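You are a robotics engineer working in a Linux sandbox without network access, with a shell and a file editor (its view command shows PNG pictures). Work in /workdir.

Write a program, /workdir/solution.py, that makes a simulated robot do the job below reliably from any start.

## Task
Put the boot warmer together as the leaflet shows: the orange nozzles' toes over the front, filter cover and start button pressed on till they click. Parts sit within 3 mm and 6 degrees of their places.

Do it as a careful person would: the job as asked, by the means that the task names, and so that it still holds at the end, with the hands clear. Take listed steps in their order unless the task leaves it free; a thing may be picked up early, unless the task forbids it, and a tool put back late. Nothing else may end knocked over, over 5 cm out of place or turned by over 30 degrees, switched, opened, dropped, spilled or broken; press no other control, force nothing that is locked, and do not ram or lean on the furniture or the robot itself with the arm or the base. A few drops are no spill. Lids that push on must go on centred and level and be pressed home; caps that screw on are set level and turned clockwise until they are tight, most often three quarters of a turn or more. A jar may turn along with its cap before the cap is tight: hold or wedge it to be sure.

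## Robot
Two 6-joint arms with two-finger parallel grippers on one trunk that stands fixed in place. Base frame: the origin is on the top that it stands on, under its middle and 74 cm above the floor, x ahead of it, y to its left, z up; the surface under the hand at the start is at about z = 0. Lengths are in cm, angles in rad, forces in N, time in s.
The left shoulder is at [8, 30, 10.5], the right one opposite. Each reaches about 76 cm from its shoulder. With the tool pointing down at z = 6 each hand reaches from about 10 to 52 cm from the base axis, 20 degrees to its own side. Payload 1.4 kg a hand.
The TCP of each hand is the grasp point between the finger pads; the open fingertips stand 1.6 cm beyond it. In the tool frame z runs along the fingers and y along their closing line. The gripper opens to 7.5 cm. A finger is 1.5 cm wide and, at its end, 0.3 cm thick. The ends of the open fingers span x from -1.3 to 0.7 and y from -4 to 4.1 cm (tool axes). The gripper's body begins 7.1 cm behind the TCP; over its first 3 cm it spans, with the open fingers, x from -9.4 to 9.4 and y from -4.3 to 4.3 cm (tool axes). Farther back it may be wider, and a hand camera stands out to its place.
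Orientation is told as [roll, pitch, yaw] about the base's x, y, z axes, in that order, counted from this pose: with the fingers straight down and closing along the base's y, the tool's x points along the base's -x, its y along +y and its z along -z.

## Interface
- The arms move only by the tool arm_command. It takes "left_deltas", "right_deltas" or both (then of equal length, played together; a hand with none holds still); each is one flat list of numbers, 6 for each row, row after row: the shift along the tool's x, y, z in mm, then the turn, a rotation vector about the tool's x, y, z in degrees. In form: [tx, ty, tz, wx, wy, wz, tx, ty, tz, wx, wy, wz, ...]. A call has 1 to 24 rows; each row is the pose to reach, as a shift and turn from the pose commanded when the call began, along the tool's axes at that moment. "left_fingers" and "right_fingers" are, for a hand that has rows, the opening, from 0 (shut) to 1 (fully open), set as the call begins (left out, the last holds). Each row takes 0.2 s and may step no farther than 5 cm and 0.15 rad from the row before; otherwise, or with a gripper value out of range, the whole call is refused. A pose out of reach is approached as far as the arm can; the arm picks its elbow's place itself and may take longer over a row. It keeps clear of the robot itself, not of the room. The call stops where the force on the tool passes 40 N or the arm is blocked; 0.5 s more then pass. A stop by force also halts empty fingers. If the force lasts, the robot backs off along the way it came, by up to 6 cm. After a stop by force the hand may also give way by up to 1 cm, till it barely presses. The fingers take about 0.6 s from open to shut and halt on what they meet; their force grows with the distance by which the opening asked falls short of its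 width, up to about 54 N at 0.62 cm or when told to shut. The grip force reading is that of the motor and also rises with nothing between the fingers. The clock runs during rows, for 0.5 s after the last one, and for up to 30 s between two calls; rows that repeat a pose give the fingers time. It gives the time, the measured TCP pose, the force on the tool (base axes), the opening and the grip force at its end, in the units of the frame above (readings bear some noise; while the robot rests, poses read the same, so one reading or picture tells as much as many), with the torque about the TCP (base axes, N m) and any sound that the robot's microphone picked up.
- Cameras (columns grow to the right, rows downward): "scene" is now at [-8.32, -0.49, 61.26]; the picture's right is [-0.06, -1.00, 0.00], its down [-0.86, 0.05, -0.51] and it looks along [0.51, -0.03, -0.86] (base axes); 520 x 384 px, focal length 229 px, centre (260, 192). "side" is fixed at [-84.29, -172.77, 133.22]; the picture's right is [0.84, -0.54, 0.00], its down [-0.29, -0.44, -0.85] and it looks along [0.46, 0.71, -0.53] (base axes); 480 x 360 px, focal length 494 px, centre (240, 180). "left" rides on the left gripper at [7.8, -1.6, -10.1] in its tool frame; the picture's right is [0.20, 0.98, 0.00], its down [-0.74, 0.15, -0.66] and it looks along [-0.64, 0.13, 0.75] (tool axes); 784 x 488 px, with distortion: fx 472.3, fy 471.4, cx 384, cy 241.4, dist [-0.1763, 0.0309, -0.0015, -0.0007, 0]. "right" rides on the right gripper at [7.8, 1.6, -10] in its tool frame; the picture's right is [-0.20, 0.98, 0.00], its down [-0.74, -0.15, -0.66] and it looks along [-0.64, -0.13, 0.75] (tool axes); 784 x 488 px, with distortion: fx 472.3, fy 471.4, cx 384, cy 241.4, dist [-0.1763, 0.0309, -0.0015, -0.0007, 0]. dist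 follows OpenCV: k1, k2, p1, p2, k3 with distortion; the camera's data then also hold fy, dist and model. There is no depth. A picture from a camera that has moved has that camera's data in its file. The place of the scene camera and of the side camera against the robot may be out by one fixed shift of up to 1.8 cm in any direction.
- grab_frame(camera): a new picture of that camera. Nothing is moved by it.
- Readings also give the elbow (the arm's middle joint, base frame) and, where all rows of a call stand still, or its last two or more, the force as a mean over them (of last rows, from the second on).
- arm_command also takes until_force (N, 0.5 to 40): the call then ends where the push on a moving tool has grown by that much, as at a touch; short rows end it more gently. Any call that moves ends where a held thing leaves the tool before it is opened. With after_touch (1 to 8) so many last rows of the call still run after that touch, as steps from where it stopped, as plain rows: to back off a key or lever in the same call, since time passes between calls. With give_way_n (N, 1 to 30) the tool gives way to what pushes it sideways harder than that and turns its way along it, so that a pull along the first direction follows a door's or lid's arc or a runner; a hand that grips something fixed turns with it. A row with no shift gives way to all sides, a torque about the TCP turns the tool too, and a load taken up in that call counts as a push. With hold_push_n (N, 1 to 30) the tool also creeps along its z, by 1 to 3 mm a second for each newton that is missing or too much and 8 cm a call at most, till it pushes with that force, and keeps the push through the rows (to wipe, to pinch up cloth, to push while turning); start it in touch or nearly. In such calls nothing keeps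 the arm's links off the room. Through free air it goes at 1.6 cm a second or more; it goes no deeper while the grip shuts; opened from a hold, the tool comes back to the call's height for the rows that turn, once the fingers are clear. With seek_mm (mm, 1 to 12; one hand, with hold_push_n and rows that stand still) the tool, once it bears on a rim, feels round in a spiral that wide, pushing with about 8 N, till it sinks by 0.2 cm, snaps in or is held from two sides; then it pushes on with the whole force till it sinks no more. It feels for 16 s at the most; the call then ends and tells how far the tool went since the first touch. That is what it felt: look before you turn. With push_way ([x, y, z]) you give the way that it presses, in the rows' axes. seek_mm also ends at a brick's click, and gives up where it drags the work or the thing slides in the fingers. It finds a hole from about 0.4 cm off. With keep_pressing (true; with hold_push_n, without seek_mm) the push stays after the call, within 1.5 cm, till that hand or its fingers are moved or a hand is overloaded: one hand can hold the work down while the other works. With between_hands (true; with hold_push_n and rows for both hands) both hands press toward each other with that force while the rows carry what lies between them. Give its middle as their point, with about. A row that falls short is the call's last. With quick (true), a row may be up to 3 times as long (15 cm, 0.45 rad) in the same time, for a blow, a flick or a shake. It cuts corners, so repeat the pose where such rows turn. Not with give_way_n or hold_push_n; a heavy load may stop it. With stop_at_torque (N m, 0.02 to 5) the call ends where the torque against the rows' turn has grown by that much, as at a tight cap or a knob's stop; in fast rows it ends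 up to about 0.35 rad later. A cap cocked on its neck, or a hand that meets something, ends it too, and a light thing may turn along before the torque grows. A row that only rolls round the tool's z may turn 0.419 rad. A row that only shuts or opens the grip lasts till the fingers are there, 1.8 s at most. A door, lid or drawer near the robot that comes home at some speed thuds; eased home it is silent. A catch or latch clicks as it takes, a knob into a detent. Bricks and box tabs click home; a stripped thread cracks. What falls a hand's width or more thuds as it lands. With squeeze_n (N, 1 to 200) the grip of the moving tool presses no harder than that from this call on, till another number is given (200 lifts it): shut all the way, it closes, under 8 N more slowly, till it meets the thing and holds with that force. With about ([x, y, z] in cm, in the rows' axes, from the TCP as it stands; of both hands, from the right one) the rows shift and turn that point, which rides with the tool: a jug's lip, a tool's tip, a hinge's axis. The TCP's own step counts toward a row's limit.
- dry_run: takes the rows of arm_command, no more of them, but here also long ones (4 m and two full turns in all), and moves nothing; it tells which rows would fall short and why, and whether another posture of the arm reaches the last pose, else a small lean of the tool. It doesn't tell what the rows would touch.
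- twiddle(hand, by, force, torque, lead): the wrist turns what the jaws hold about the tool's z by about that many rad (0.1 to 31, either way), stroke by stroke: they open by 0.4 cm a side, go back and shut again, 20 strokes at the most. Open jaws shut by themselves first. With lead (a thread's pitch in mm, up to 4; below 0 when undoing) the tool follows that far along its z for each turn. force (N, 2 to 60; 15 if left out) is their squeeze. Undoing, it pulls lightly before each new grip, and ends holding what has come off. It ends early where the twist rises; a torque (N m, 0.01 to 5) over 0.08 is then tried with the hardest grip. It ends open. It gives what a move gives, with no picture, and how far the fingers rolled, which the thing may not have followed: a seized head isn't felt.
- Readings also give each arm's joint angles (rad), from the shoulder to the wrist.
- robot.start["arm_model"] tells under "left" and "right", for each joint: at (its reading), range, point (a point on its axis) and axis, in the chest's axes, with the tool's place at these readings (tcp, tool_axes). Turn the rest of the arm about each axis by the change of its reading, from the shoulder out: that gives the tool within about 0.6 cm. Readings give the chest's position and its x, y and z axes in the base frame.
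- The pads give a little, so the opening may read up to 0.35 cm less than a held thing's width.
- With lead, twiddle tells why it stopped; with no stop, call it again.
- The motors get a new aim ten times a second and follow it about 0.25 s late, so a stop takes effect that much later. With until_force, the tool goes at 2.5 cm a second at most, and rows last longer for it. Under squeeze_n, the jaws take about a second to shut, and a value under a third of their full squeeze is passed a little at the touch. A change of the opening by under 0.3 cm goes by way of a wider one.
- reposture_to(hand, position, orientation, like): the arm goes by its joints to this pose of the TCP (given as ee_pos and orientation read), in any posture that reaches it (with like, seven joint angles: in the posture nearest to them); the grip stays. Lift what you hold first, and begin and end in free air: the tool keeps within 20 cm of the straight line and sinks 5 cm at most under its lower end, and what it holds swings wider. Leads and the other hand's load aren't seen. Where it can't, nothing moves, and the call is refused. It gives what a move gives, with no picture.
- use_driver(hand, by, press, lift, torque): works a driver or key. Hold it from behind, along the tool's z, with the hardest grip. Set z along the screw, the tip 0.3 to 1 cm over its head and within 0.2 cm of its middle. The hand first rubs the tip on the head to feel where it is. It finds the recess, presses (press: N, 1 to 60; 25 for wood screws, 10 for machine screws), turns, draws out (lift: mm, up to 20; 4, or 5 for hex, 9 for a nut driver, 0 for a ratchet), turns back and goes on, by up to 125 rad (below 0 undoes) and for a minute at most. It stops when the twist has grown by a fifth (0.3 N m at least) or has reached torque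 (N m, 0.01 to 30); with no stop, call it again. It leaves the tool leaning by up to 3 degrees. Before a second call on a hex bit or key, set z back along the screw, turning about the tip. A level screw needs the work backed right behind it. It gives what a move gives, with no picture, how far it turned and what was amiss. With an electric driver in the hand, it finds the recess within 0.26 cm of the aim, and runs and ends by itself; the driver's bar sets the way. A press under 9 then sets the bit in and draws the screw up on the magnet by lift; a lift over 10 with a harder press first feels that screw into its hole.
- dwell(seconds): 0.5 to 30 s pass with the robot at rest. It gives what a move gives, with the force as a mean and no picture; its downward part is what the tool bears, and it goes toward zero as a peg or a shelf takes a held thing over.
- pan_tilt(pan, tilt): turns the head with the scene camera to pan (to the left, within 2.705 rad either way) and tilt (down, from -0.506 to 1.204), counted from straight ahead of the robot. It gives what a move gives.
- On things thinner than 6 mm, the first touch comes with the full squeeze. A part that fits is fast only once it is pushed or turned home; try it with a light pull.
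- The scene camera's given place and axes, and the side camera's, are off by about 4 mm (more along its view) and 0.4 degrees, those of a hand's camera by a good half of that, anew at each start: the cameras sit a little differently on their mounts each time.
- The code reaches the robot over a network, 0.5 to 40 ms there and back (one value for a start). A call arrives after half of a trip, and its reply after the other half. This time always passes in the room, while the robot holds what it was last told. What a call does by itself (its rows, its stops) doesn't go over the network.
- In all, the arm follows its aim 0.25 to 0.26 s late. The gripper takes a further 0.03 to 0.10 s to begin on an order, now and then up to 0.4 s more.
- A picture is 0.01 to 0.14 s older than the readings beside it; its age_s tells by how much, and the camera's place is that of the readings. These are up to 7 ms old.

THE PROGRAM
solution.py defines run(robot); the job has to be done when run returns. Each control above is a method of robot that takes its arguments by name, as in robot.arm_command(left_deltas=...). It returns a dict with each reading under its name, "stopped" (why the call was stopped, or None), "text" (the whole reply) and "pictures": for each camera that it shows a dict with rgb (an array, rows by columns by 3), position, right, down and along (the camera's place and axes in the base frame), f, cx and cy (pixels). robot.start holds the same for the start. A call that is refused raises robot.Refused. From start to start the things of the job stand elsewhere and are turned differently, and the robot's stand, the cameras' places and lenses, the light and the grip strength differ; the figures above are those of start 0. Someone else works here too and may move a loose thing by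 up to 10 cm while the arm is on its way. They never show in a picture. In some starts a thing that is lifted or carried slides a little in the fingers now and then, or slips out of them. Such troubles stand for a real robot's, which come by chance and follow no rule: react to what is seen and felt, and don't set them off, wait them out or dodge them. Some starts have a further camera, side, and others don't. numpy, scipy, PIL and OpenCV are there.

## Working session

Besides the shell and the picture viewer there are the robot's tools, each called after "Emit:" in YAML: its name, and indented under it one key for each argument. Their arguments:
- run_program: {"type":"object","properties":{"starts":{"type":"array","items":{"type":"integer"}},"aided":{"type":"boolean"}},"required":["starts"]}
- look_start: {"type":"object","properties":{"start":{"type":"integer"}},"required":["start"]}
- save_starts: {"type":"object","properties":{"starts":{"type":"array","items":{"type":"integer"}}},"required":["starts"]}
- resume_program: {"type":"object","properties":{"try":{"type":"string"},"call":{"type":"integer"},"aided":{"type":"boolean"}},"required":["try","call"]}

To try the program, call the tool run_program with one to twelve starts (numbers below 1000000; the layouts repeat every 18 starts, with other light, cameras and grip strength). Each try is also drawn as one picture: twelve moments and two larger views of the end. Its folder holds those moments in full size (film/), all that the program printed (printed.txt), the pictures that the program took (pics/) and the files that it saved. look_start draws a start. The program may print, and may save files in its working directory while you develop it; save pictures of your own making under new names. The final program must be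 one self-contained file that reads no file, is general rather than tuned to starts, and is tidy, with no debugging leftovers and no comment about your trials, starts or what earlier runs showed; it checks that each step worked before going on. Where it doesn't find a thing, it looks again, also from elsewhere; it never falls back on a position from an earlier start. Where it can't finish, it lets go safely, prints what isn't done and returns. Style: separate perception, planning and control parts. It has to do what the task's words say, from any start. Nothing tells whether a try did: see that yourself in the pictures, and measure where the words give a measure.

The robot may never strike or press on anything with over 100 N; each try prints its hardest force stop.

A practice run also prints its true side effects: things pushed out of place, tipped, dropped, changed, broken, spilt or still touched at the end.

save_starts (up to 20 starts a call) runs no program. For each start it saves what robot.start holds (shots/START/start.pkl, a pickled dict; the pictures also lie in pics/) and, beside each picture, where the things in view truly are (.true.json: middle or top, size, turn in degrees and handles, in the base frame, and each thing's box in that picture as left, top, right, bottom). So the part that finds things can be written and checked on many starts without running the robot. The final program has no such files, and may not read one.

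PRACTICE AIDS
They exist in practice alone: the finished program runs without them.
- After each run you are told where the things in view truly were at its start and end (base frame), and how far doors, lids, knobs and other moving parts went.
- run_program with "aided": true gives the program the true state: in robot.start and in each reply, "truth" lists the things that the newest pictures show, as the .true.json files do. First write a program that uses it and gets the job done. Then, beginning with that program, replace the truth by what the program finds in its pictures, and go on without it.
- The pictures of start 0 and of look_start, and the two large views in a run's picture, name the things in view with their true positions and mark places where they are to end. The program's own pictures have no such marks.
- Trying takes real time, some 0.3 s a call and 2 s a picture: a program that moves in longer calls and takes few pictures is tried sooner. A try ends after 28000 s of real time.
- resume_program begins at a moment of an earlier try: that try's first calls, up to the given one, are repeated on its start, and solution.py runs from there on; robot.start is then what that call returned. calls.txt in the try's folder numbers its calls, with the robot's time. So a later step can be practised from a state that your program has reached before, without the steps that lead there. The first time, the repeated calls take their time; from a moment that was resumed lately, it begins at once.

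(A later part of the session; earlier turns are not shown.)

Emit:
run_program:
  starts: [211,214,217,220,221,222,223,224,225,226]
  aided: true

```text
start 211: the program ran to its end; ended at 900 s after 555 calls; force stops 0; side effects: none; picture: runs/034_start211/film.png
truly, at the start (base frame, cm): boot warmer base middle [30.8, -4.4, 3.6], turned -90.0 degrees; drip pan middle [19.9, 17.7, 0.8], turned 0.0 degrees; long grey tube middle [41.6, 37.1, 5.2], turned 133.0 degrees; long grey tube middle [28.7, 40.9, 5.2], turned 74.0 degrees; long grey tube middle [44.4, -12.3, 5.2], turned 164.0 degrees; long grey tube middle [9.3, -6.1, 5.2], turned -50.0 degrees; short black tube middle [39.3, 19.2, 3.7], turned -120.0 degrees; orange boot nozzle middle [22.5, 24.6, 3.2], turned -94.0 degrees; teal glove nozzle middle [35.4, 26.9, 3.4], turned -86.0 degrees; short black tube middle [4.2, -16.1, 3.7], turned -73.0 degrees; orange boot nozzle middle [38.4, -29.0, 3.2], turned 105.0 degrees; teal glove nozzle middle [27.7, -23.9, 3.4], turned 97.0 degrees; air filter middle [14.8, -15.9, 1.6], turned -109.0 degrees; cedar cartridge middle [25.8, -38.1, 1.6], turned -52.0 degrees; filter cover middle [16.4, -46.3, 1.9], turned 83.0 degrees; start button middle [29.6, 26.5, 0.9], turned -13.0 degrees
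truly, at the end (base frame, cm): boot warmer base middle [30.8, -4.4, 3.6], turned -90.0 degrees; drip pan middle [35.1, -4.5, 5.8], turned -90.0 degrees; long grey tube middle [35.0, -0.8, 10.6], turned 64.0 degrees; long grey tube middle [35.0, 6.4, 10.6], turned -9.0 degrees; long grey tube middle [35.0, -15.2, 10.6], turned 166.0 degrees; long grey tube middle [35.0, -8.0, 10.6], turned -73.0 degrees; short black tube middle [35.0, -15.2, 17.6], turned -118.0 degrees; orange boot nozzle middle [33.7, -15.1, 22.6], turned -90.0 degrees; teal glove nozzle middle [35.0, -8.0, 17.3], turned -113.0 degrees; short black tube middle [35.0, 6.3, 17.6], turned -120.0 degrees; orange boot nozzle middle [33.8, 6.3, 22.6], turned -91.0 degrees; teal glove nozzle middle [35.0, -0.9, 17.3], turned 113.0 degrees; air filter middle [26.1, 4.7, 6.6], turned -54.0 degrees; cedar cartridge middle [26.0, 0.2, 6.6], turned 26.0 degrees; filter cover middle [26.0, 2.6, 6.9], turned -90.0 degrees; start button middle [25.8, -13.9, 5.9], turned -77.0 degrees
Setback: the left arm cannot reach that far.
The boot warmer is put together.

start 214: the program ran to its end; ended at 786 s after 485 calls; force stops 0; side effects: none; picture: runs/034_start214/film.png
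truly, at the start (base frame, cm): boot warmer base middle [39.1, -23.1, 3.6], turned -86.0 degrees; drip pan middle [37.8, -3.1, 0.8], turned 0.0 degrees; long grey tube middle [46.0, 7.8, 5.2], turned -54.0 degrees; long grey tube middle [52.7, 19.3, 5.2], turned 24.0 degrees; long grey tube middle [48.8, -50.2, 5.2], turned 95.0 degrees; long grey tube middle [14.4, -33.1, 5.2], turned 85.0 degrees; short black tube middle [7.8, -9.3, 3.7], turned 59.0 degrees; orange boot nozzle middle [28.9, 5.3, 3.2], turned 152.0 degrees; teal glove nozzle middle [37.1, 12.7, 3.4], turned -71.0 degrees; short black tube middle [11.7, -47.1, 3.7], turned -78.0 degrees; orange boot nozzle middle [29.2, -53.1, 3.2], turned -78.0 degrees; teal glove nozzle middle [36.6, -43.8, 3.4], turned -89.0 degrees; air filter middle [19.8, -45.1, 1.6], turned 9.0 degrees; cedar cartridge middle [25.2, -60.4, 1.6], turned -38.0 degrees; filter cover middle [41.5, -58.9, 1.9], turned -25.0 degrees; start button middle [36.3, 19.6, 0.9], turned -53.0 degrees
truly, at the end (base frame, cm): boot warmer base middle [39.1, -23.1, 3.6], turned -86.0 degrees; drip pan middle [43.3, -22.8, 5.8], turned 93.0 degrees; long grey tube middle [44.0, -33.6, 10.6], turned -107.0 degrees; long grey tube middle [43.4, -26.4, 10.6], turned -31.0 degrees; long grey tube middle [43.0, -19.2, 10.6], turned 131.0 degrees; long grey tube middle [42.6, -12.1, 10.6], turned 112.0 degrees; short black tube middle [44.0, -33.6, 17.6], turned -56.0 degrees; orange boot nozzle middle [41.4, -12.1, 22.6], turned -86.0 degrees; teal glove nozzle middle [43.4, -26.4, 17.3], turned -142.0 degrees; short black tube middle [42.7, -12.0, 17.6], turned 32.0 degrees; orange boot nozzle middle [42.7, -33.7, 22.6], turned -86.0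 degrees; teal glove nozzle middle [43.1, -19.2, 17.3], turned -96.0 degrees; air filter middle [33.6, -14.3, 6.6], turned 95.0 degrees; cedar cartridge middle [33.9, -18.8, 6.6], turned 42.0 degrees; filter cover middle [33.9, -16.4, 6.9], turned 94.0 degrees; start button middle [34.7, -32.9, 5.9], turned -73.0 degrees
The boot warmer is put together.

start 217: the program ran to its end; ended at 857 s after 521 calls; force stops 0; side effects: none; picture: runs/034_start217/film.png
truly, at the start (base frame, cm): boot warmer base middle [34.3, 18.4, 3.6], turned 167.0 degrees; drip pan middle [41.3, 38.7, 0.8], turned -2.0 degrees; long grey tube middle [46.4, 48.1, 5.2], turned 176.0 degrees; long grey tube middle [14.7, 61.9, 5.2], turned 14.0 degrees; long grey tube middle [48.3, -5.2, 5.2], turned 18.0 degrees; long grey tube middle [34.6, 2.4, 5.2], turned -92.0 degrees; short black tube middle [33.5, 64.7, 3.7], turned 137.0 degrees; orange boot nozzle middle [21.3, 42.4, 3.2], turned -68.0 degrees; teal glove nozzle middle [22.6, 51.0, 3.4], turned -91.0 degrees; short black tube middle [30.8, -21.3, 3.7], turned -166.0 degrees; orange boot nozzle middle [26.0, -14.6, 3.2], turned -104.0 degrees; teal glove nozzle middle [41.5, -7.2, 3.4], turned -170.0 degrees; air filter middle [20.1, 1.4, 1.6], turned -96.0 degrees; cedar cartridge middle [48.1, 1.0, 1.6], turned 35.0 degrees; filter cover middle [44.5, -21.5, 1.9], turned 173.0 degrees; start button middle [26.0, 57.4, 0.9], turned -128.0 degrees
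truly, at the end (base frame, cm): boot warmer base middle [34.3, 18.4, 3.6], turned 167.0 degrees; drip pan middle [33.4, 14.3, 5.8], turned -12.0 degrees; long grey tube middle [36.9, 13.5, 10.6], turned 120.0 degrees; long grey tube middle [43.9, 11.9, 10.6], turned -90.0 degrees; long grey tube middle [22.8, 16.7, 10.6], turned 76.0 degrees; long grey tube middle [29.9, 15.1, 10.6], turned -83.0 degrees; short black tube middle [43.9, 11.9, 17.6], turned 83.0 degrees; orange boot nozzle middle [23.0, 18.0, 22.6], turned 168.0 degrees; teal glove nozzle middle [29.9, 15.1, 17.3], turned -171.0 degrees; short black tube middle [22.7, 16.7, 17.6], turned -180.0 degrees; orange boot nozzle middle [44.3, 13.2, 22.6], turned 167.0 degrees; teal glove nozzle middle [36.9, 13.6, 17.3], turned -159.0 degrees; air filter middle [44.3, 21.2, 6.6], turned -52.0 degrees; cedar cartridge middle [39.9, 22.1, 6.6], turned 10.0 degrees; filter cover middle [42.1, 21.6, 6.9], turned -13.0 degrees; start button middle [26.1, 25.4, 5.9], turned 174.0 degrees
The boot warmer is put together.

start 220: the program ran to its end; ended at 697 s after 448 calls; force stops 0; side effects: none; picture: runs/034_start220/film.png
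truly, at the start (base frame, cm): boot warmer base middle [40.0, 7.3, 3.6], turned -91.0 degrees; drip pan middle [37.6, 28.1, 0.8], turned 0.0 degrees; long grey tube middle [48.3, 35.7, 5.2], turned 42.0 degrees; long grey tube middle [22.3, 19.9, 5.2], turned -11.0 degrees; long grey tube middle [43.3, -14.5, 5.2], turned 71.0 degrees; long grey tube middle [28.6, -39.4, 5.2], turned -124.0 degrees; short black tube middle [54.8, 50.6, 3.7], turned 37.0 degrees; orange boot nozzle middle [21.8, 36.3, 3.2], turned -113.0 degrees; teal glove nozzle middle [36.9, 35.3, 3.4], turned -92.0 degrees; short black tube middle [45.3, -38.7, 3.7], turned 28.0 degrees; orange boot nozzle middle [41.8, -24.5, 3.2], turned -50.0 degrees; teal glove nozzle middle [33.8, -16.3, 3.4], turned -18.0 degrees; air filter middle [18.3, -8.2, 1.6], turned -123.0 degrees; cedar cartridge middle [57.9, -25.7, 1.6], turned -9.0 degrees; filter cover middle [19.3, -26.0, 1.9], turned -24.0 degrees; start button middle [32.2, 43.4, 0.9], turned -78.0 degrees
truly, at the end (base frame, cm): boot warmer base middle [40.0, 7.3, 3.6], turned -91.0 degrees; drip pan middle [44.2, 7.2, 5.8], turned 88.0 degrees; long grey tube middle [44.3, 10.8, 10.6], turned 16.0 degrees; long grey tube middle [44.5, 18.0, 10.6], turned 2.0 degrees; long grey tube middle [44.0, 3.6, 10.6], turned 85.0 degrees; long grey tube middle [43.9, -3.7, 10.6], turned -68.0 degrees; short black tube middle [44.5, 18.0, 17.6], turned -3.0 degrees; orange boot nozzle middle [43.3, 18.0, 22.6], turned -91.0 degrees; teal glove nozzle middle [44.3, 10.8, 17.3], turned -124.0 degrees; short black tube middle [43.9, -3.6, 17.6], turned 85.0 degrees; orange boot nozzle middle [42.7, -3.5, 22.6], turned -92.0 degrees; teal glove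 nozzle middle [44.1, 3.7, 17.3], turned -6.0 degrees; air filter middle [35.5, 16.4, 6.6], turned -61.0 degrees; filter cover middle [35.4, 14.4, 6.9], turned 89.0 degrees; start button middle [34.8, -2.1, 5.9], turned -150.0 degrees; green lace peg middle [31.2, -62.2, 1.4], turned -90.0 degrees
truly, parts that move: light switch rocker turns from -7 (shut) to 7 (open) degrees: 7 at the start, 7 to 7 on the way, 7 at the end
The boot warmer is put together.

start 221: the program ran to its end; ended at 730 s after 449 calls; force stops 0; side effects: none; picture: runs/034_start221/film.png
truly, at the start (base frame, cm): boot warmer base middle [28.0, -20.6, 3.6], turned 7.0 degrees; drip pan middle [37.6, -4.7, 0.8], turned 4.0 degrees; long grey tube middle [44.4, 6.6, 5.2], turned -19.0 degrees; long grey tube middle [15.0, 10.7, 5.2], turned -37.0 degrees; long grey tube middle [17.1, -40.5, 5.2], turned 160.0 degrees; long grey tube middle [32.4, -38.0, 5.2], turned 163.0 degrees; short black tube middle [14.3, -2.7, 3.7], turned 164.0 degrees; orange boot nozzle middle [27.9, 6.8, 3.2], turned -88.0 degrees; teal glove nozzle middle [39.1, 15.3, 3.4], turned -94.0 degrees; short black tube middle [44.0, -35.6, 3.7], turned -25.0 degrees; orange boot nozzle middle [38.0, -55.7, 3.2], turned 105.0 degrees; teal glove nozzle middle [40.5, -45.2, 3.4], turned -119.0 degrees; air filter middle [30.0, -50.2, 1.6], turned -65.0 degrees; cedar cartridge middle [57.0, -55.1, 1.6], turned -108.0 degrees; filter cover middle [20.5, -64.4, 1.9], turned -37.0 degrees; start button middle [30.4, 15.3, 0.9], turned -21.0 degrees
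truly, at the end (base frame, cm): boot warmer base middle [28.0, -20.6, 3.6], turned 7.0 degrees; drip pan middle [27.6, -16.5, 5.8], turned 7.0 degrees; long grey tube middle [16.8, -17.7, 10.6], turned -54.0 degrees; long grey tube middle [31.1, -16.1, 10.6], turned -90.0 degrees; long grey tube middle [23.9, -16.8, 10.6], turned -92.0 degrees; long grey tube middle [38.2, -15.2, 10.6], turned -161.0 degrees; short black tube middle [16.8, -17.7, 17.6], turned 172.0 degrees; orange boot nozzle middle [17.0, -18.9, 22.6], turned 7.0 degrees; teal glove nozzle middle [23.9, -16.9, 17.3], turned -149.0 degrees; short black tube middle [38.2, -15.2, 17.6], turned -20.0 degrees; orange boot nozzle middle [38.3, -16.5, 22.6], turned 7.0 degrees; teal glove nozzle middle [31.1, -16.1, 17.3], turned -71.0 degrees; air filter middle [19.5, -26.5, 6.6], turned -23.0 degrees; cedar cartridge middle [24.0, -25.9, 6.6], turned -85.0 degrees; filter cover middle [21.6, -26.2, 6.9], turned 7.0 degrees; start button middle [38.1, -24.5, 6.0], turned -73.0 degrees
The boot warmer is put together.

start 222: the program ran to its end; ended at 759 s after 480 calls; force stops 0; side effects: none; picture: runs/034_start222/film.png
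truly, at the start (base frame, cm): boot warmer base middle [18.9, 4.1, 3.6], turned 80.0 degrees; drip pan middle [31.9, 25.7, 0.8], turned -2.0 degrees; long grey tube middle [61.3, 41.6, 5.2], turned 158.0 degrees; long grey tube middle [33.1, 52.9, 5.2], turned -170.0 degrees; long grey tube middle [51.8, -32.8, 5.2], turned 90.0 degrees; long grey tube middle [40.8, 1.1, 5.2], turned -144.0 degrees; short black tube middle [41.5, 14.5, 3.7], turned 22.0 degrees; orange boot nozzle middle [24.6, 34.6, 3.2], turned -95.0 degrees; teal glove nozzle middle [37.5, 40.4, 3.4], turned 48.0 degrees; short black tube middle [41.1, -37.1, 3.7], turned 103.0 degrees; orange boot nozzle middle [41.4, -27.7, 3.2], turned -97.0 degrees; teal glove nozzle middle [40.9, -6.0, 3.4], turned -64.0 degrees; air filter middle [32.7, -16.5, 1.6], turned -119.0 degrees; cedar cartridge middle [14.6, -22.6, 1.6], turned -115.0 degrees; filter cover middle [23.2, -28.3, 1.9], turned 13.0 degrees; start button middle [29.7, 41.4, 0.9], turned -120.0 degrees
truly, at the end (base frame, cm): boot warmer base middle [18.9, 4.1, 3.6], turned 80.0 degrees; drip pan middle [14.7, 4.8, 5.8], turned -100.0 degrees; long grey tube middle [12.9, -5.8, 10.6], turned 63.0 degrees; long grey tube middle [14.1, 1.3, 10.6], turned 93.0 degrees; long grey tube middle [16.6, 15.4, 10.6], turned 179.0 degrees; long grey tube middle [15.4, 8.3, 10.6], turned -103.0 degrees; short black tube middle [12.9, -5.8, 17.6], turned -33.0 degrees; orange boot nozzle middle [14.1, -6.0, 22.6], turned 80.0 degrees; teal glove nozzle middle [14.2, 1.3, 17.3], turned -51.0 degrees; short black tube middle [16.6, 15.5, 17.6], turned 177.0 degrees; orange boot nozzle middle [17.8, 15.3, 22.6], turned 82.0 degrees; teal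 glove nozzle middle [15.4, 8.3, 17.3], turned -17.0 degrees; air filter middle [22.0, -5.7, 6.6], turned -132.0 degrees; cedar cartridge middle [22.8, -1.4, 6.6], turned -163.0 degrees; filter cover middle [22.4, -3.6, 6.9], turned 80.0 degrees; start button middle [25.5, 12.6, 5.9], turned 135.0 degrees
Setback: the air filter has not come up with the fingers.
The boot warmer is put together.

start 223: the program ran to its end; ended at 856 s after 538 calls; force stops 0; side effects: none; picture: runs/034_start223/film.png
truly, at the start (base frame, cm): boot warmer base middle [35.8, 5.6, 3.6], turned -90.0 degrees; drip pan middle [37.6, 28.8, 0.8], turned 0.0 degrees; long grey tube middle [11.6, 12.7, 5.2], turned -112.0 degrees; long grey tube middle [25.9, 49.6, 5.2], turned -22.0 degrees; long grey tube middle [18.2, 3.5, 5.2], turned -48.0 degrees; long grey tube middle [10.7, -5.8, 5.2], turned -57.0 degrees; short black tube middle [46.0, 44.2, 3.7], turned 9.0 degrees; orange boot nozzle middle [17.6, 34.7, 3.2], turned -98.0 degrees; teal glove nozzle middle [45.6, 38.2, 3.4], turned -93.0 degrees; short black tube middle [49.1, -18.2, 3.7], turned 51.0 degrees; orange boot nozzle middle [29.8, -22.6, 3.2], turned -30.0 degrees; teal glove nozzle middle [40.2, -18.3, 3.4], turned 130.0 degrees; air filter middle [19.1, -15.8, 1.6], turned -73.0 degrees; cedar cartridge middle [21.5, -28.4, 1.6], turned 90.0 degrees; filter cover middle [37.7, -37.7, 1.9], turned -93.0 degrees; start button middle [33.5, 41.5, 0.9], turned 3.0 degrees
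truly, at the end (base frame, cm): boot warmer base middle [35.8, 5.6, 3.6], turned -90.0 degrees; drip pan middle [39.9, 5.7, 5.8], turned -90.0 degrees; long grey tube middle [40.0, -5.2, 10.6], turned 174.0 degrees; long grey tube middle [40.0, 16.4, 10.6], turned -101.0 degrees; long grey tube middle [40.0, 2.0, 10.6], turned -45.0 degrees; long grey tube middle [40.1, 9.2, 10.6], turned -30.0 degrees; short black tube middle [40.0, 16.4, 17.6], turned -49.0 degrees; orange boot nozzle middle [38.7, -5.1, 22.6], turned -90.0 degrees; teal glove nozzle middle [40.0, 9.3, 17.3], turned 172.0 degrees; short black tube middle [40.0, -5.2, 17.6], turned 82.0 degrees; orange boot nozzle middle [38.8, 16.4, 22.6], turned -90.0 degrees; teal glove nozzle middle [40.0, 2.0, 17.3], turned -174.0 degrees; air filter middle [30.9, 14.7, 6.6], turned -8.0 degrees; cedar cartridge middle [31.1, 10.4, 6.6], turned -180.0 degrees; filter cover middle [31.0, 12.6, 6.9], turned 90.0 degrees; start button middle [30.8, -3.9, 5.9], turned -85.0 degrees
Setback: the filter cover has not come up with the fingers.
Setback: the left arm was held up.
The boot warmer is put together.

start 224: the program ran to its end; ended at 762 s after 461 calls; force stops 0; side effects: none; picture: runs/034_start224/film.png
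truly, at the start (base frame, cm): boot warmer base middle [27.8, 5.1, 3.6], turned 97.0 degrees; drip pan middle [48.3, 26.8, 0.8], turned -4.0 degrees; long grey tube middle [5.0, 13.1, 5.2], turned 142.0 degrees; long grey tube middle [12.5, 46.3, 5.2], turned -147.0 degrees; long grey tube middle [11.5, -12.7, 5.2], turned -143.0 degrees; long grey tube middle [44.5, 4.4, 5.2], turned 160.0 degrees; short black tube middle [19.7, 37.6, 3.7], turned -84.0 degrees; orange boot nozzle middle [33.7, 35.6, 3.2], turned -88.0 degrees; teal glove nozzle middle [35.0, 42.3, 3.4], turned -135.0 degrees; short black tube middle [56.5, -30.9, 3.7], turned -30.0 degrees; orange boot nozzle middle [45.5, -15.8, 3.2], turned -66.0 degrees; teal glove nozzle middle [44.1, -8.1, 3.4], turned -86.0 degrees; air filter middle [32.9, -15.0, 1.6], turned -96.0 degrees; cedar cartridge middle [38.7, -30.6, 1.6], turned 116.0 degrees; filter cover middle [26.1, -38.7, 1.9], turned 20.0 degrees; start button middle [27.4, 43.6, 0.9], turned -94.0 degrees
truly, at the end (base frame, cm): boot warmer base middle [27.8, 5.1, 3.6], turned 97.0 degrees; drip pan middle [23.7, 4.7, 5.8], turned -83.0 degrees; long grey tube middle [23.3, 8.2, 10.6], turned 168.0 degrees; long grey tube middle [24.9, -6.1, 10.6], turned 54.0 degrees; long grey tube middle [24.1, 1.1, 10.6], turned -122.0 degrees; long grey tube middle [22.4, 15.4, 10.6], turned 152.0 degrees; short black tube middle [22.4, 15.4, 17.6], turned -91.0 degrees; orange boot nozzle middle [26.2, -5.8, 22.6], turned 96.0 degrees; teal glove nozzle middle [23.3, 8.2, 17.3], turned 96.0 degrees; short black tube middle [24.9, -6.0, 17.6], turned 24.0 degrees; orange boot nozzle middle [23.7, 15.5, 22.6], turned 98.0 degrees; teal glove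 nozzle middle [24.1, 1.1, 17.3], turned -77.0 degrees; air filter middle [33.7, -3.3, 6.6], turned -84.0 degrees; cedar cartridge middle [33.2, 0.9, 6.6], turned -180.0 degrees; filter cover middle [33.4, -1.3, 6.9], turned 97.0 degrees; start button middle [31.7, 15.1, 5.9], turned 169.0 degrees
The boot warmer is put together.

start 225: the program ran to its end; ended at 694 s after 436 calls; force stops 0; side effects: none; picture: runs/034_start225/film.png
truly, at the start (base frame, cm): boot warmer base middle [34.5, -9.7, 3.6], turned -91.0 degrees; drip pan middle [34.2, 11.8, 0.8], turned -1.0 degrees; long grey tube middle [16.7, 31.0, 5.2], turned 81.0 degrees; long grey tube middle [2.0, 15.9, 5.2], turned 115.0 degrees; long grey tube middle [39.7, -31.6, 5.2], turned -69.0 degrees; long grey tube middle [41.6, -45.0, 5.2], turned -14.0 degrees; short black tube middle [40.0, 22.9, 3.7], turned 163.0 degrees; orange boot nozzle middle [30.0, 21.0, 3.2], turned -66.0 degrees; teal glove nozzle middle [21.0, 23.9, 3.4], turned -68.0 degrees; short black tube middle [30.8, -51.0, 3.7], turned 26.0 degrees; orange boot nozzle middle [34.2, -38.6, 3.2], turned -85.0 degrees; teal glove nozzle middle [29.6, -32.3, 3.4], turned -102.0 degrees; air filter middle [16.0, -24.9, 1.6], turned -111.0 degrees; cedar cartridge middle [6.1, -6.6, 1.6], turned -139.0 degrees; filter cover middle [19.9, -48.7, 1.9], turned -4.0 degrees; start button middle [31.3, 34.6, 0.9], turned 34.0 degrees
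truly, at the end (base frame, cm): boot warmer base middle [34.5, -9.7, 3.6], turned -91.0 degrees; drip pan middle [38.6, -9.8, 5.8], turned -91.0 degrees; long grey tube middle [38.9, 1.0, 10.6], turned 111.0 degrees; long grey tube middle [38.7, -6.2, 10.6], turned -1.0 degrees; long grey tube middle [38.6, -13.3, 10.6], turned -56.0 degrees; long grey tube middle [38.5, -20.5, 10.6], turned 28.0 degrees; short black tube middle [38.9, 1.0, 17.6], turned 133.0 degrees; orange boot nozzle middle [37.6, 1.0, 22.6], turned -91.0 degrees; teal glove nozzle middle [38.8, -6.2, 17.3], turned -145.0 degrees; short black tube middle [38.5, -20.4, 17.6], turned 90.0 degrees; orange boot nozzle middle [37.2, -20.4, 22.6], turned -91.0 degrees; teal glove nozzle middle [38.7, -13.2, 17.3], turned -44.0 degrees; cedar cartridge middle [29.9, -4.8, 6.6], turned 161.0 degrees; filter cover middle [29.8, -2.6, 6.9], turned 89.0 degrees; start button middle [29.3, -19.1, 5.9], turned 3.0 degrees; light switch rocker middle [68.5, 25.0, 45.3], turned to 7.0 degrees (shut -7.0, open 7.0)
truly, parts that move: light switch rocker turns from -7 (shut) to 7 (open) degrees: 7 at the start, 7 to 7 on the way, 7 at the end
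The boot warmer is put together.

start 226: the program ran to its end; ended at 796 s after 483 calls; force stops 0; side effects: none; picture: runs/034_start226/film.png
truly, at the start (base frame, cm): boot warmer base middle [31.3, 13.1, 3.6], turned 30.0 degrees; drip pan middle [27.4, 37.2, 0.8], turned -1.0 degrees; long grey tube middle [7.7, 48.3, 5.2], turned -127.0 degrees; long grey tube middle [45.8, 61.9, 5.2], turned 150.0 degrees; long grey tube middle [11.9, -8.1, 5.2], turned -28.0 degrees; long grey tube middle [45.2, -13.4, 5.2], turned 91.0 degrees; short black tube middle [13.4, 55.4, 3.7], turned 45.0 degrees; orange boot nozzle middle [27.5, 46.1, 3.2], turned -61.0 degrees; teal glove nozzle middle [46.6, 45.6, 3.4], turned -123.0 degrees; short black tube middle [47.4, -23.2, 3.7], turned -136.0 degrees; orange boot nozzle middle [30.3, -14.4, 3.2], turned -73.0 degrees; teal glove nozzle middle [46.7, -6.5, 3.4], turned -94.0 degrees; air filter middle [35.6, -7.8, 1.6], turned 28.0 degrees; cedar cartridge middle [58.9, -6.8, 1.6], turned -176.0 degrees; filter cover middle [35.0, -23.2, 1.9], turned -174.0 degrees; start button middle [16.7, 48.8, 0.9], turned 72.0 degrees
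truly, at the end (base frame, cm): boot warmer base middle [31.3, 13.1, 3.6], turned 30.0 degrees; drip pan middle [29.3, 16.7, 5.8], turned 30.0 degrees; long grey tube middle [19.8, 11.2, 10.6], turned 132.0 degrees; long grey tube middle [32.3, 18.4, 10.6], turned 89.0 degrees; long grey tube middle [38.5, 22.1, 10.6], turned 36.0 degrees; long grey tube middle [26.0, 14.9, 10.6], turned 134.0 degrees; short black tube middle [38.5, 22.1, 17.6], turned -49.0 degrees; orange boot nozzle middle [20.5, 10.2, 22.6], turned 31.0 degrees; teal glove nozzle middle [32.3, 18.4, 17.3], turned -165.0 degrees; short black tube middle [19.8, 11.3, 17.6], turned -60.0 degrees; orange boot nozzle middle [39.1, 21.1, 22.6], turned 31.0 degrees; teal glove nozzle middle [26.0, 14.9, 17.3], turned -46.0 degrees; cedar cartridge middle [29.6, 6.5, 6.6], turned 145.0 degrees; filter cover middle [27.7, 5.4, 6.9], turned -150.0 degrees; start button middle [42.0, 13.5, 6.0], turned 4.0 degrees; green lace peg middle [31.2, -52.2, 1.4], turned -90.0 degrees
truly, parts that move: light switch rocker turns from -7 (shut) to 7 (open) degrees: 7 at the start, 7 to 7 on the way, 7 at the end
Setback: the left arm was held up.
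The boot warmer is put together.
```

```bash
cd /workdir && python3 dev/vd.py runs/034* | cut -c1-200; for s in 221 226; do echo == $s; grep -n -i -E "snap|pop|click" runs/034_start$s/log.txt runs/034_start$s/calls.txt | head; done; cat src/50_control.py
```

```text
runs/034_start211 OK  xy 0.14 z 0.05 toes [-1.0, 0.0]  | Setback: the left arm cannot reach that far. The boot warmer is put together.
runs/034_start214 OK  xy 0.17 z 0.05 toes [0.0, 0.0]  | The boot warmer is put together.
runs/034_start217 OK  xy 0.18 z 0.05 toes [0.0, 1.0]  | The boot warmer is put together.
runs/034_start220 BAD xy 0.22 z 0.05 toes [0.0, -1.0] ['unseen cedar cartridge'] | The boot warmer is put together.
runs/034_start221 BAD xy 0.16 z 0.10 toes [0.0, 0.0] ['start button [ 0.05 -0.1   0.1 ] t0'] | The boot warmer is put together.
runs/034_start222 OK  xy 0.13 z 0.05 toes [0.0, 2.0]  | Setback: the air filter has not come up with the fingers. The boot warmer is put together.
runs/034_start223 OK  xy 0.14 z 0.05 toes [0.0, 0.0]  | Setback: the filter cover has not come up with the fingers. Setback: the left arm was held up. The boot warmer is put together.
runs/034_start224 OK  xy 0.18 z 0.05 toes [-1.0, 1.0]  | The boot warmer is put together.
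runs/034_start225 BAD xy 0.18 z 0.05 toes [0.0, 0.0] ['unseen air filter'] | The boot warmer is put together.
runs/034_start226 BAD xy 0.15 z 0.10 toes [1.0, 1.0] ['unseen air filter', 'start button [-0.03 -0.    0.1 ] t0'] | Setback: the left arm was held up. The boot warmer is put together.
== 221
runs/034_start221/log.txt:163:#141 256 r n5 [ 22.   -26.23  10.59] lag [0.03 0.06 0.38] [ 0.3 -0.1  0. ] F [0 0 4] o0.0 g0   {'heard': 'snap'}
runs/034_start221/log.txt:192:#165 294 r n3 [ 37.89 -24.64   6.86] lag [-0.02  0.05  0.43] [ 0.5 -0.5  0.1] F [-1  0  0] o4.09 g0 {'fingers': 0.55}  {'heard': 'snap'}
== 226
runs/034_start226/log.txt:175:#151 274 l n4 [28.07  5.25 10.52] lag [ 0.03 -0.04  0.4 ] [-0.2  0.1  0.3] F [ 0 -1  3] o0.0 g15   {'heard': 'snap'}
runs/034_start226/log.txt:220:#190 336 l n3 [42.43 13.54  8.58] lag [-0.01  0.14  0.2 ] [-0.1  0.2  0.2] F [ 4 -2  2] o0.0 g16   {'heard': 'snap'}


# ======================================================================================
# Control
# ======================================================================================

class Setback(Exception):
    """Something did not go as planned; the job looks again and goes on from what it finds."""


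class Impasse(Exception):
    """The job cannot go on."""


class Arm:
    """Moves one hand to true poses and keeps its estimate up to date."""

    ROWS_PER_CALL, LONGEST_ROW, WIDEST_ROW = 24, 3.5, 0.12
    STIFFNESS = np.array([80.0, 80.0, 80.0, 10.0, 10.0, 10.0])  # of the joints, in N m per rad
    PARKED = np.array([-0.45, -0.6, 1.8, 0.5, np.pi / 2, 0.0])
    SQUEEZE = 40

    def __init__(self, robot, hand, planner):
        self.robot, self.hand, self.planner, self.name = robot, hand, planner, hand.name
        self.aim = hand.read_pose

    def run(self, aims, opening=None):
        """Runs rows given as poses of the kind that the motors read."""
        options = {"squeeze_n": self.SQUEEZE} if opening == 0 else {}
        if opening is not None:
            options[self.name + "_fingers"] = float(np.clip(opening / FULL_OPENING, 0, 1))
        for first in range(0, len(aims), self.ROWS_PER_CALL):
            chunk = np.array(aims[first:first + self.ROWS_PER_CALL])
            rows = to_twist(inverse(self.aim) @ chunk) * np.repeat([10, 1 / DEG], 3)
            reply = self.robot.arm_command(**{self.name + "_deltas": rows.ravel().tolist()}, **options)
            narrowed = self.hand.opening - reply[self.name + "_opening"]
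            self.hand.update(self.hand.pose_in(reply))
            self.hand.opening = reply[self.name + "_opening"]
            self.planner.world.hear(self.hand, str(reply.get("heard")))
            short = "out of reach" in reply["text"]
            self.aim = self.hand.read_pose if short or reply["stopped"] else chunk[-1]
            far_short = short and norm(chunk[-1, :3, 3] - self.aim[:3, 3]) > 1.0
            if far_short:
                self.hand.barred.append(np.nan_to_num(self.hand.kinematics.joints(chunk[-1])))
            dbg.moved(self, reply, len(chunk), options)  #dbg
            if reply["stopped"]:
                raise Setback(f"the {self.name} arm was {reply['stopped']}")
            if "meet the other arm" in reply["text"]:
                for hand in self.planner.world.hands:
                    hand.barred += [] if hand.held else [hand.q]
                raise Setback("the arms are in each other's way")
            if far_short and first + len(chunk) < len(aims):
                raise Setback(f"the {self.name} arm cannot follow its path")
            if self.hand.held and opening is None and narrowed > 0.8:
                raise Setback(f"the {self.hand.held.kind.name} has slipped in the fingers")

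    def rows_to(self, aim, step):
        change = to_twist(inverse(self.aim) @ aim)
        count = int(max(norm(change[:3]) / step, norm(change[3:]) / (0.05 * step))) + 1
        return list(between(self.aim, aim, np.arange(1, count + 1) / count))

    def joints_for(self, goal):
        q = self.hand.joints(goal)
        if self.hand.kinematics.slack(q) < -0.02:
            raise Setback(f"the {self.name} arm cannot reach that far")
        return q

    def expect(self, goal, tolerance):
        """Makes sure that the tool has got near a true pose."""
        if norm(goal[:3, 3] - self.hand.pose()[:3, 3]) > tolerance:
            self.relax()
            raise Setback(f"the {self.name} arm was held up")

    def glide(self, goal, step=1.2, tolerance=1.5):
        """Moves the tool straight to a true pose, allowing for how the arm trails its aim now."""
        rows = self.rows_to(self.hand.kinematics.tool(self.joints_for(goal)) @ inverse(self.hand.read_pose) @ self.aim, step)
        self.run(rows + rows[-1:])
        self.expect(goal, tolerance)

    def settle(self, goal, tolerance, point=np.zeros(3), tries=3):
        """Repeats a move until the joints' friction has left a point of the tool within the tolerance."""
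        for _ in range(tries):
            now = self.hand.pose()
            distance = norm((carry(goal, point) - carry(now, point)) * [1, 1, 0.5])
            if distance < tolerance and norm(to_twist(inverse(now) @ goal)[3:]) < 0.8 * DEG + tolerance / 10:
                break
            self.glide(goal)
            if self.strained():
                self.relax()
                raise Setback(f"the {self.name} arm has met something")

    def travel(self, goal, opening=None):
        """Follows a free path to joint angles, the slower the tighter it is."""
        self.hand.opening = opening or self.hand.opening
        corners = self.planner.path(self.hand, goal)
        if corners is None:
            raise Setback(f"the {self.name} arm finds no free path")
        q = np.vstack([self.planner.segment(*pair, step=0.25) for pair in zip(corners, corners[1:])])
        tools = self.hand.kinematics.tool(q)
        steps = np.repeat(np.clip(self.planner.clearance_now(self.hand, q[::6]), 0.8, self.LONGEST_ROW), 6)[1:len(q)]
        changes = to_twist(inverse(tools[:-1]) @ tools[1:])
        progress = np.cumsum(np.maximum(norm(changes[:, :3]), norm(changes[:, 3:]) * self.LONGEST_ROW / self.WIDEST_ROW) / steps)
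        marks = np.linspace(0, progress[-1], int(progress[-1]) + 2)[1:]
        rows = list(tools[1:][np.minimum(np.searchsorted(progress, marks), len(progress) - 1)])
        self.run(self.rows_to(rows[0], 2.4) + rows[1:] + rows[-1:], opening)
        self.expect(self.hand.links(goal)[3], 2.5)

    def rise(self):
        """First move, before anything is known: up and back from the table."""
        start, origin = self.hand.read_pose, self.hand.kinematics.origin
        outward = unit((start[:3, 3] - origin) * [1, 1, 0])
        self.run(self.rows_to(shift(z=2.5) @ start, 1.5))
        high = shift(*origin[:2], 26) @ shift(*33 * outward) @ hand_pose(np.arctan2(*outward[1::-1]), 40 * DEG)
        self.run(self.rows_to(high, 2.0))

    def back_off(self):
        """Leaves a tight spot on a straight line."""
        if self.planner.clearance_now(self.hand, self.hand.q[None])[0] < 1.0:
            goal = self.planner.way_out(self.hand)
            if goal is not None:
                self.relax()
                self.glide(goal, 0.8)

    def park(self):
        """Gets out of the way; if it cannot, it stays until the other arm has made room."""
        if norm(self.hand.q - self.PARKED) > 0.15:
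            try:
                self.back_off()
                self.travel(self.PARKED)
                self.renew_aim()
            except (Setback, self.robot.Refused) as setback:
                print(f"Setback: {setback}.")
                dbg.log("SETBACK in park", setback)  #dbg

    def renew_aim(self):
        """Gives the aim as an absolute pose, since rows are relative and the robot may trim them without a word."""
        orientation = Rotation.from_matrix(self.aim[:3, :3] @ FINGERS_DOWN.T).as_euler("xyz")
        reply = self.robot.reposture_to(hand=self.name, position=self.aim[:3, 3].tolist(), orientation=orientation.tolist(),
                                        like=np.insert(self.hand.q, 2, 0.0).tolist())
        self.hand.update(self.hand.pose_in(reply))
        self.aim = self.hand.read_pose if reply["stopped"] else self.aim
        dbg.moved(self, reply, 0, {})  #dbg

    def grip(self, opening):
        self.run([self.aim] * 3, opening)

    def strained(self):
        """Whether the tool trails its aim by more than friction and weight account for."""
        lag = to_twist(inverse(self.aim) @ self.hand.read_pose)
        return norm(lag[:3]) > 1.1 or norm(lag[3:]) > 2.2 * DEG

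    def relax(self):
        """Takes the aim back to where the tool is, if it pushes on something."""
        if self.strained():
            self.run(self.rows_to(self.hand.read_pose, 1.0))

    def push(self, force, point):
        """Sets the soft joints to press a point of the tool straight down with that force."""
        kinematics = self.hand.kinematics
        heights = carry(kinematics.tool(self.hand.q + 1e-4 * np.eye(7, 6)), point[None])[:, 0, 2]
        levers = (heights[:6] - heights[6]) / 1e-4 / 100
        rows = self.rows_to(kinematics.tool(self.hand.q - force * levers / self.STIFFNESS), 0.6)
        self.run(rows + rows[-1:])
```

```bash
cd /workdir && sed -n '178,200p' runs/034_start221/log.txt | cut -c1-200; echo; sed -n '196,228p' runs/034_start226/log.txt | cut -c1-200
```

```text
#152 275 r n4 [29.99 14.93  4.74] lag [-0.1   0.03 -0.34] [-0.1 -0.3  0.1] F [ -6 -10  -2] o2.67 g35   
#153 LOOK 53 right orang:0.99/0.3 grey:0.98/0.2 teal:0.97/0.6 butto:1.00/0.5 | err base[ 0.01 -0.17 -0.1 ]t0/0.0 butto[-0.08 -0.1  -0.04]t0/0.9
#154 279 r n16 [ 37.63 -24.55  10.08] lag [-0.09  0.01 -0.12] [0.2 0.3 0.2] F [5 2 2] o2.67 g35   
#155 286 l n21 [36.53 -6.93 17.34] lag [0.28 0.23 0.12] [-0.2 -0.   0.5] F [-10   8  -6] o7.49 g0 {'fingers': 1.0}  
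#156 LOOK 54 right base:0.95/0.2 pan:0.92/0.3 black:0.94/1.0 butto:0.96/0.6 | err base[ 0.05 -0.17 -0.1 ]t0/0.0 butto[ 0.02 -0.14  0.05]t2/0.9
#157 LOOK 55 left base:0.85/0.5 pan:0.95/0.4 cover:0.84/1.0 grey:0.95/0.9 grey:0.92/0.7 black:0.93/0.7 orang:0.97/0.3 butto:0.91/0.5 | err base[ 0.05 -0.16 -0.1 ]t0/0.0 butto[ 0.06 -0.13  0.02]t2/0.7
#158 288 r n3 [ 37.72 -24.66   8.32] lag [-0.12  0.02 -0.07] [0.5 0.3 0.2] F [3 1 2] o2.67 g35   
#159 LOOK 56 right base:0.94/0.2 pan:0.94/0.3 black:0.95/1.0 butto:1.00/0.6 | err base[ 0.05 -0.17 -0.1 ]t0/0.0 butto[ 0.02 -0.11  0.02]t1/0.4
#160 LOOK 57 left base:0.88/0.5 pan:0.98/0.4 cover:0.88/1.0 grey:0.97/0.7 grey:0.94/0.7 black:0.92/0.5 orang:0.94/0.1 butto:0.93/0.4 | err base[ 0.06 -0.15 -0.1 ]t0/0.0 butto[ 0.03 -0.1   0.02]t1/0.3
#161 291 r n5 [ 37.83 -24.62   7.59] lag [-0.08  0.01  0.57] [ 0.6 -0.1  0.2] F [0 1 3] o2.67 g36   
#162 292 r n3 [ 37.82 -24.56   6.87] lag [-0.07  0.07  0.47] [ 0.4 -0.4  0.2] F [-3 -1  2] o2.67 g35   
#163 LOOK 58 right base:0.93/0.1 pan:0.92/0.3 black:0.96/1.0 butto:0.99/0.6* | err base[ 0.07 -0.14 -0.1 ]t0/0.0 butto[ 0.08 -0.11 -0.07]t1/0.8
#164 LOOK 59 left base:0.92/0.4 pan:0.98/0.4 cover:0.88/1.0 grey:0.98/0.4 grey:0.95/0.5 black:0.93/0.3 butto:0.80/0.5 | err base[ 0.07 -0.13 -0.1 ]t0/0.0 butto[ 0.08 -0.11 -0.07]t1/0.7
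  misfit start button 0.09 0.02 0.7
#165 294 r n3 [ 37.89 -24.64   6.86] lag [-0.02  0.05  0.43] [ 0.5 -0.5  0.1] F [-1  0  0] o4.09 g0 {'fingers': 0.55}  {'heard': 'snap'}
#166 296 r n7 [ 35.82 -24.87  12.22] lag [ 0.09  0.04 -0.31] [0.3 0.1 0.3] F [-1 -1 -2] o4.09 g0   
#167 LOOK 60 right base:0.96/0.2 pan:0.86/0.3 grey:0.99/0.1 black:0.92/1.0 teal:0.96/0.3 butto:0.99/1.0 | err base[ 0.07 -0.13 -0.1 ]t0/0.0
CHECKPOINT 167
#168 301 l n21 [32.48 43.87 40.4 ] lag [ 0.01 -0.08  0.11] [-0.   0.2 -0.2] F [1 0 2] o7.49 g0   
#169 302 l n0 [32.48 43.91 40.2 ] lag [ 0.01 -0.04 -0.09] [-0.   0.2 -0.3] F [ 2 -2  3] o7.49 g0   
#170 305 r n13 [ 33.16 -43.94  39.86] lag [ 0.14 -0.16 -0.3 ] [ 0.2  0.7 -0.3] F [ 0  1 -1] o4.09 g0   
#171 306 r n0 [ 33.12 -43.89  39.88] lag [ 0.1  -0.11 -0.28] [ 0.2  0.6 -0.1] F [ 0  0 -1] o4.09 g0   
#172 LOOK 61 scene base:0.91/0.5 pan:0.94/0.9 grey:0.86/1.0 cover:0.91/1.0 grey:0.90/0.9 grey:0.90/1.0 grey:0.86/1.0 black:0.89/1.0 orang:0.81/1.0 teal:0.96/1.0 orang:0.94/1.0 black:0.94/1.0 teal:0.97

#168 307 r n19 [37.67 -2.99 17.34] lag [ 0.   -0.23  0.16] [-0.4 -0.  -0.3] F [-2 -1 -1] o7.49 g0 {'fingers': 1.0}  
#169 LOOK 56 left base:0.95/0.2 pan:0.92/0.1 grey:0.94/0.3 butto:0.94/0.5 teal:0.96/1.0 | err base[ 0.16  0.14 -0.11]t0/0.0 butto[0.15 0.21 0.05]t1/0.2
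#170 LOOK 57 right base:0.90/0.4 pan:0.89/0.3 cover:0.94/0.5 grey:0.90/0.8 orang:0.96/0.7 grey:0.92/0.5 teal:1.00/0.3 butto:0.95/0.5 black:0.97/1.0 | err base[ 0.15  0.12 -0.11]t0/0.0 butto[0.15 0.2  
#171 309 l n2 [42.32 13.72  9.64] lag [0.03 0.14 0.23] [-0.5 -0.3  0.1] F [-2  2  0] o2.66 g33   
#172 310 l n3 [42.14 13.52  8.24] lag [-0.02 -0.01  0.12] [-0.3  0.2  0.1] F [ 1 -1  0] o2.66 g33   
#173 LOOK 58 left base:0.94/0.1 pan:0.87/0.1 grey:0.95/0.2 butto:0.97/0.5 teal:0.97/1.0 | err base[ 0.15  0.11 -0.11]t0/0.0 butto[ 0.22  0.14 -0.05]t0/0.5
#174 LOOK 59 right base:0.86/0.4 pan:0.86/0.3 cover:0.95/0.5 grey:0.92/0.9 orang:0.95/0.7 grey:0.96/0.2 butto:0.97/0.5 black:0.96/1.0 | err base[ 0.14  0.11 -0.11]t0/0.0 butto[ 0.22  0.14 -0.05]t0/0.4
#175 312 l n5 [42.2  13.61  7.06] lag [-0.02 -0.04  0.03] [-0.1  0.3  0.3] F [-1  1  1] o2.66 g32   
#176 LOOK 60 left base:0.95/0.1 pan:0.85/0.1 grey:0.98/0.2 butto:0.99/0.5 teal:0.98/1.0 | err base[ 0.15  0.13 -0.11]t0/0.0 butto[ 0.19  0.18 -0.04]t1/0.5
#177 LOOK 61 right base:0.88/0.4 pan:0.87/0.3 cover:0.93/0.5 grey:0.91/0.8 orang:0.95/0.7 grey:1.00/0.1 butto:0.96/0.4 black:0.97/1.0 | err base[ 0.15  0.12 -0.11]t0/0.0 butto[ 0.18  0.18 -0.02]t1/0.4
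  misfit start button 0.03 0.08 0.4
#178 314 l n3 [42.15 13.63  6.85] lag [-0.06 -0.02 -0.19] [-0.1  0.3  0.3] F [ 2 -1  0] o4.06 g0 {'fingers': 0.55}  
#179 316 l n7 [41.23 14.18 12.9 ] lag [-0.    0.05 -0.52] [0.1 0.6 0.2] F [-4  1 -3] o4.06 g0   
#180 LOOK 62 left base:0.94/0.1 pan:0.96/0.1 grey:0.97/0.5 teal:0.98/1.0 butto:0.98/1.0 | err base[ 0.17  0.13 -0.11]t0/0.0
CHECKPOINT 180
#181 320 l n16 [33.43 43.73 39.19] lag [-0.14  0.01  0.01] [ 0.   0.2 -0.1] F [ 0 -1  0] o4.06 g0   
#182 321 l n0 [33.48 43.66 39.19] lag [-0.09 -0.06  0.01] [ 0.1  0.1 -0.1] F [0 0 0] o4.06 g0   
#183 325 r n19 [ 32.34 -43.24  41.37] lag [0.09 0.13 0.18] [-0.1  0.1  0.1] F [1 0 1] o7.49 g0   
#184 326 r n0 [ 32.32 -43.35  41.18] lag [ 0.06  0.02 -0.01] [-0.   0.2  0. ] F [1 0 2] o7.49 g0   
#185 LOOK 63 scene base:0.93/0.6 pan:0.92/0.8 grey:0.86/1.0 cover:0.93/1.0 grey:0.92/1.0 orang:0.96/1.0 orang:0.88/1.0 grey:0.92/0.5 black:0.90/1.0 teal:0.99/1.0 teal:0.97/1.0 butto:0.90/1.0 | err bas
#186 330 l n15 [42.7  13.74 12.25] lag [0.15 0.11 0.27] [-0.1  0.  -0.1] F [-9  4 -3] o7.46 g0 {'fingers': 1.0}  
#187 LOOK 64 left base:0.94/0.1 pan:0.83/0.1 teal:0.96/0.7 butto:0.94/1.0 | err base[ 0.18  0.11 -0.11]t0/0.0
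#188 334 l n3 [42.73 13.82 12.25] lag [0.18 0.11 0.22] [-0.1  0.   0. ] F [-2  1 -1] o0.0 g16 {'n': 40, 'fingers': 0.0}  
#189 335 l n4 [42.46 13.65  8.84] lag [ 0.1   0.19 -0.2 ] [0.1 0.6 0.1] F [3 0 0] o0.0 g16   
#190 336 l n3 [42.43 13.54  8.58] lag [-0.01  0.14  0.2 ] [-0.1  0.2  0.2] F [ 4 -2  2] o0.0 g16   {'heard': 'snap'}
#191 338 l n4 [42.38 13.41 11.92] lag [-0.05  0.03  0.05] [-0.2 -0.1  0.2] F [-3  3 -3] o0.0 g16   
CHECKPOINT 191
#192 341 l n15 [33.71 43.82 39.15] lag [ 0.13  0.09 -0.03] [0.  0.1 0.1] F [ 0 -1  1] o0.0 g15   
#193 342 l n0 [33.68 43.71 39.22] lag [ 0.1  -0.02  0.03] [ 0. -0. -0.] F [ 1  3 -2] o0.0 g16   
#194 LOOK 65 scene base:0.93/0.6 pan:0.92/0.8 grey:0.86/1.0 cover:0.94/1.0 grey:0.92/1.0 orang:0.95/1.0 orang:0.89/1.0 grey:0.89/0.5 black:0.89/1.0 teal:0.99/1.0 teal:0.97/1.0 butto:0.85/1.0 | err bas
TRANSFER grey tube left at [12.1 -8.1 -0. ] -> slot [38.7 22.3  5.8] lean 0 tilt 20 wide 6.2 cost 0.0 real 539s
#195 353 l n24 [11.3  -6.01 12.65] lag [-0.2  -0.06  0.26] [-0.5  0.   0.1] F [ 2 -3  1] o6.21 g0 {'fingers': 0.83}  
#196 LOOK 66 left base:0.88/0.0 grey:0.83/0.9 orang:0.92/0.8 grey:0.98/1.0 black:0.97/0.7 | err base[ 0.17  0.11 -0.11]t0/0.0
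```

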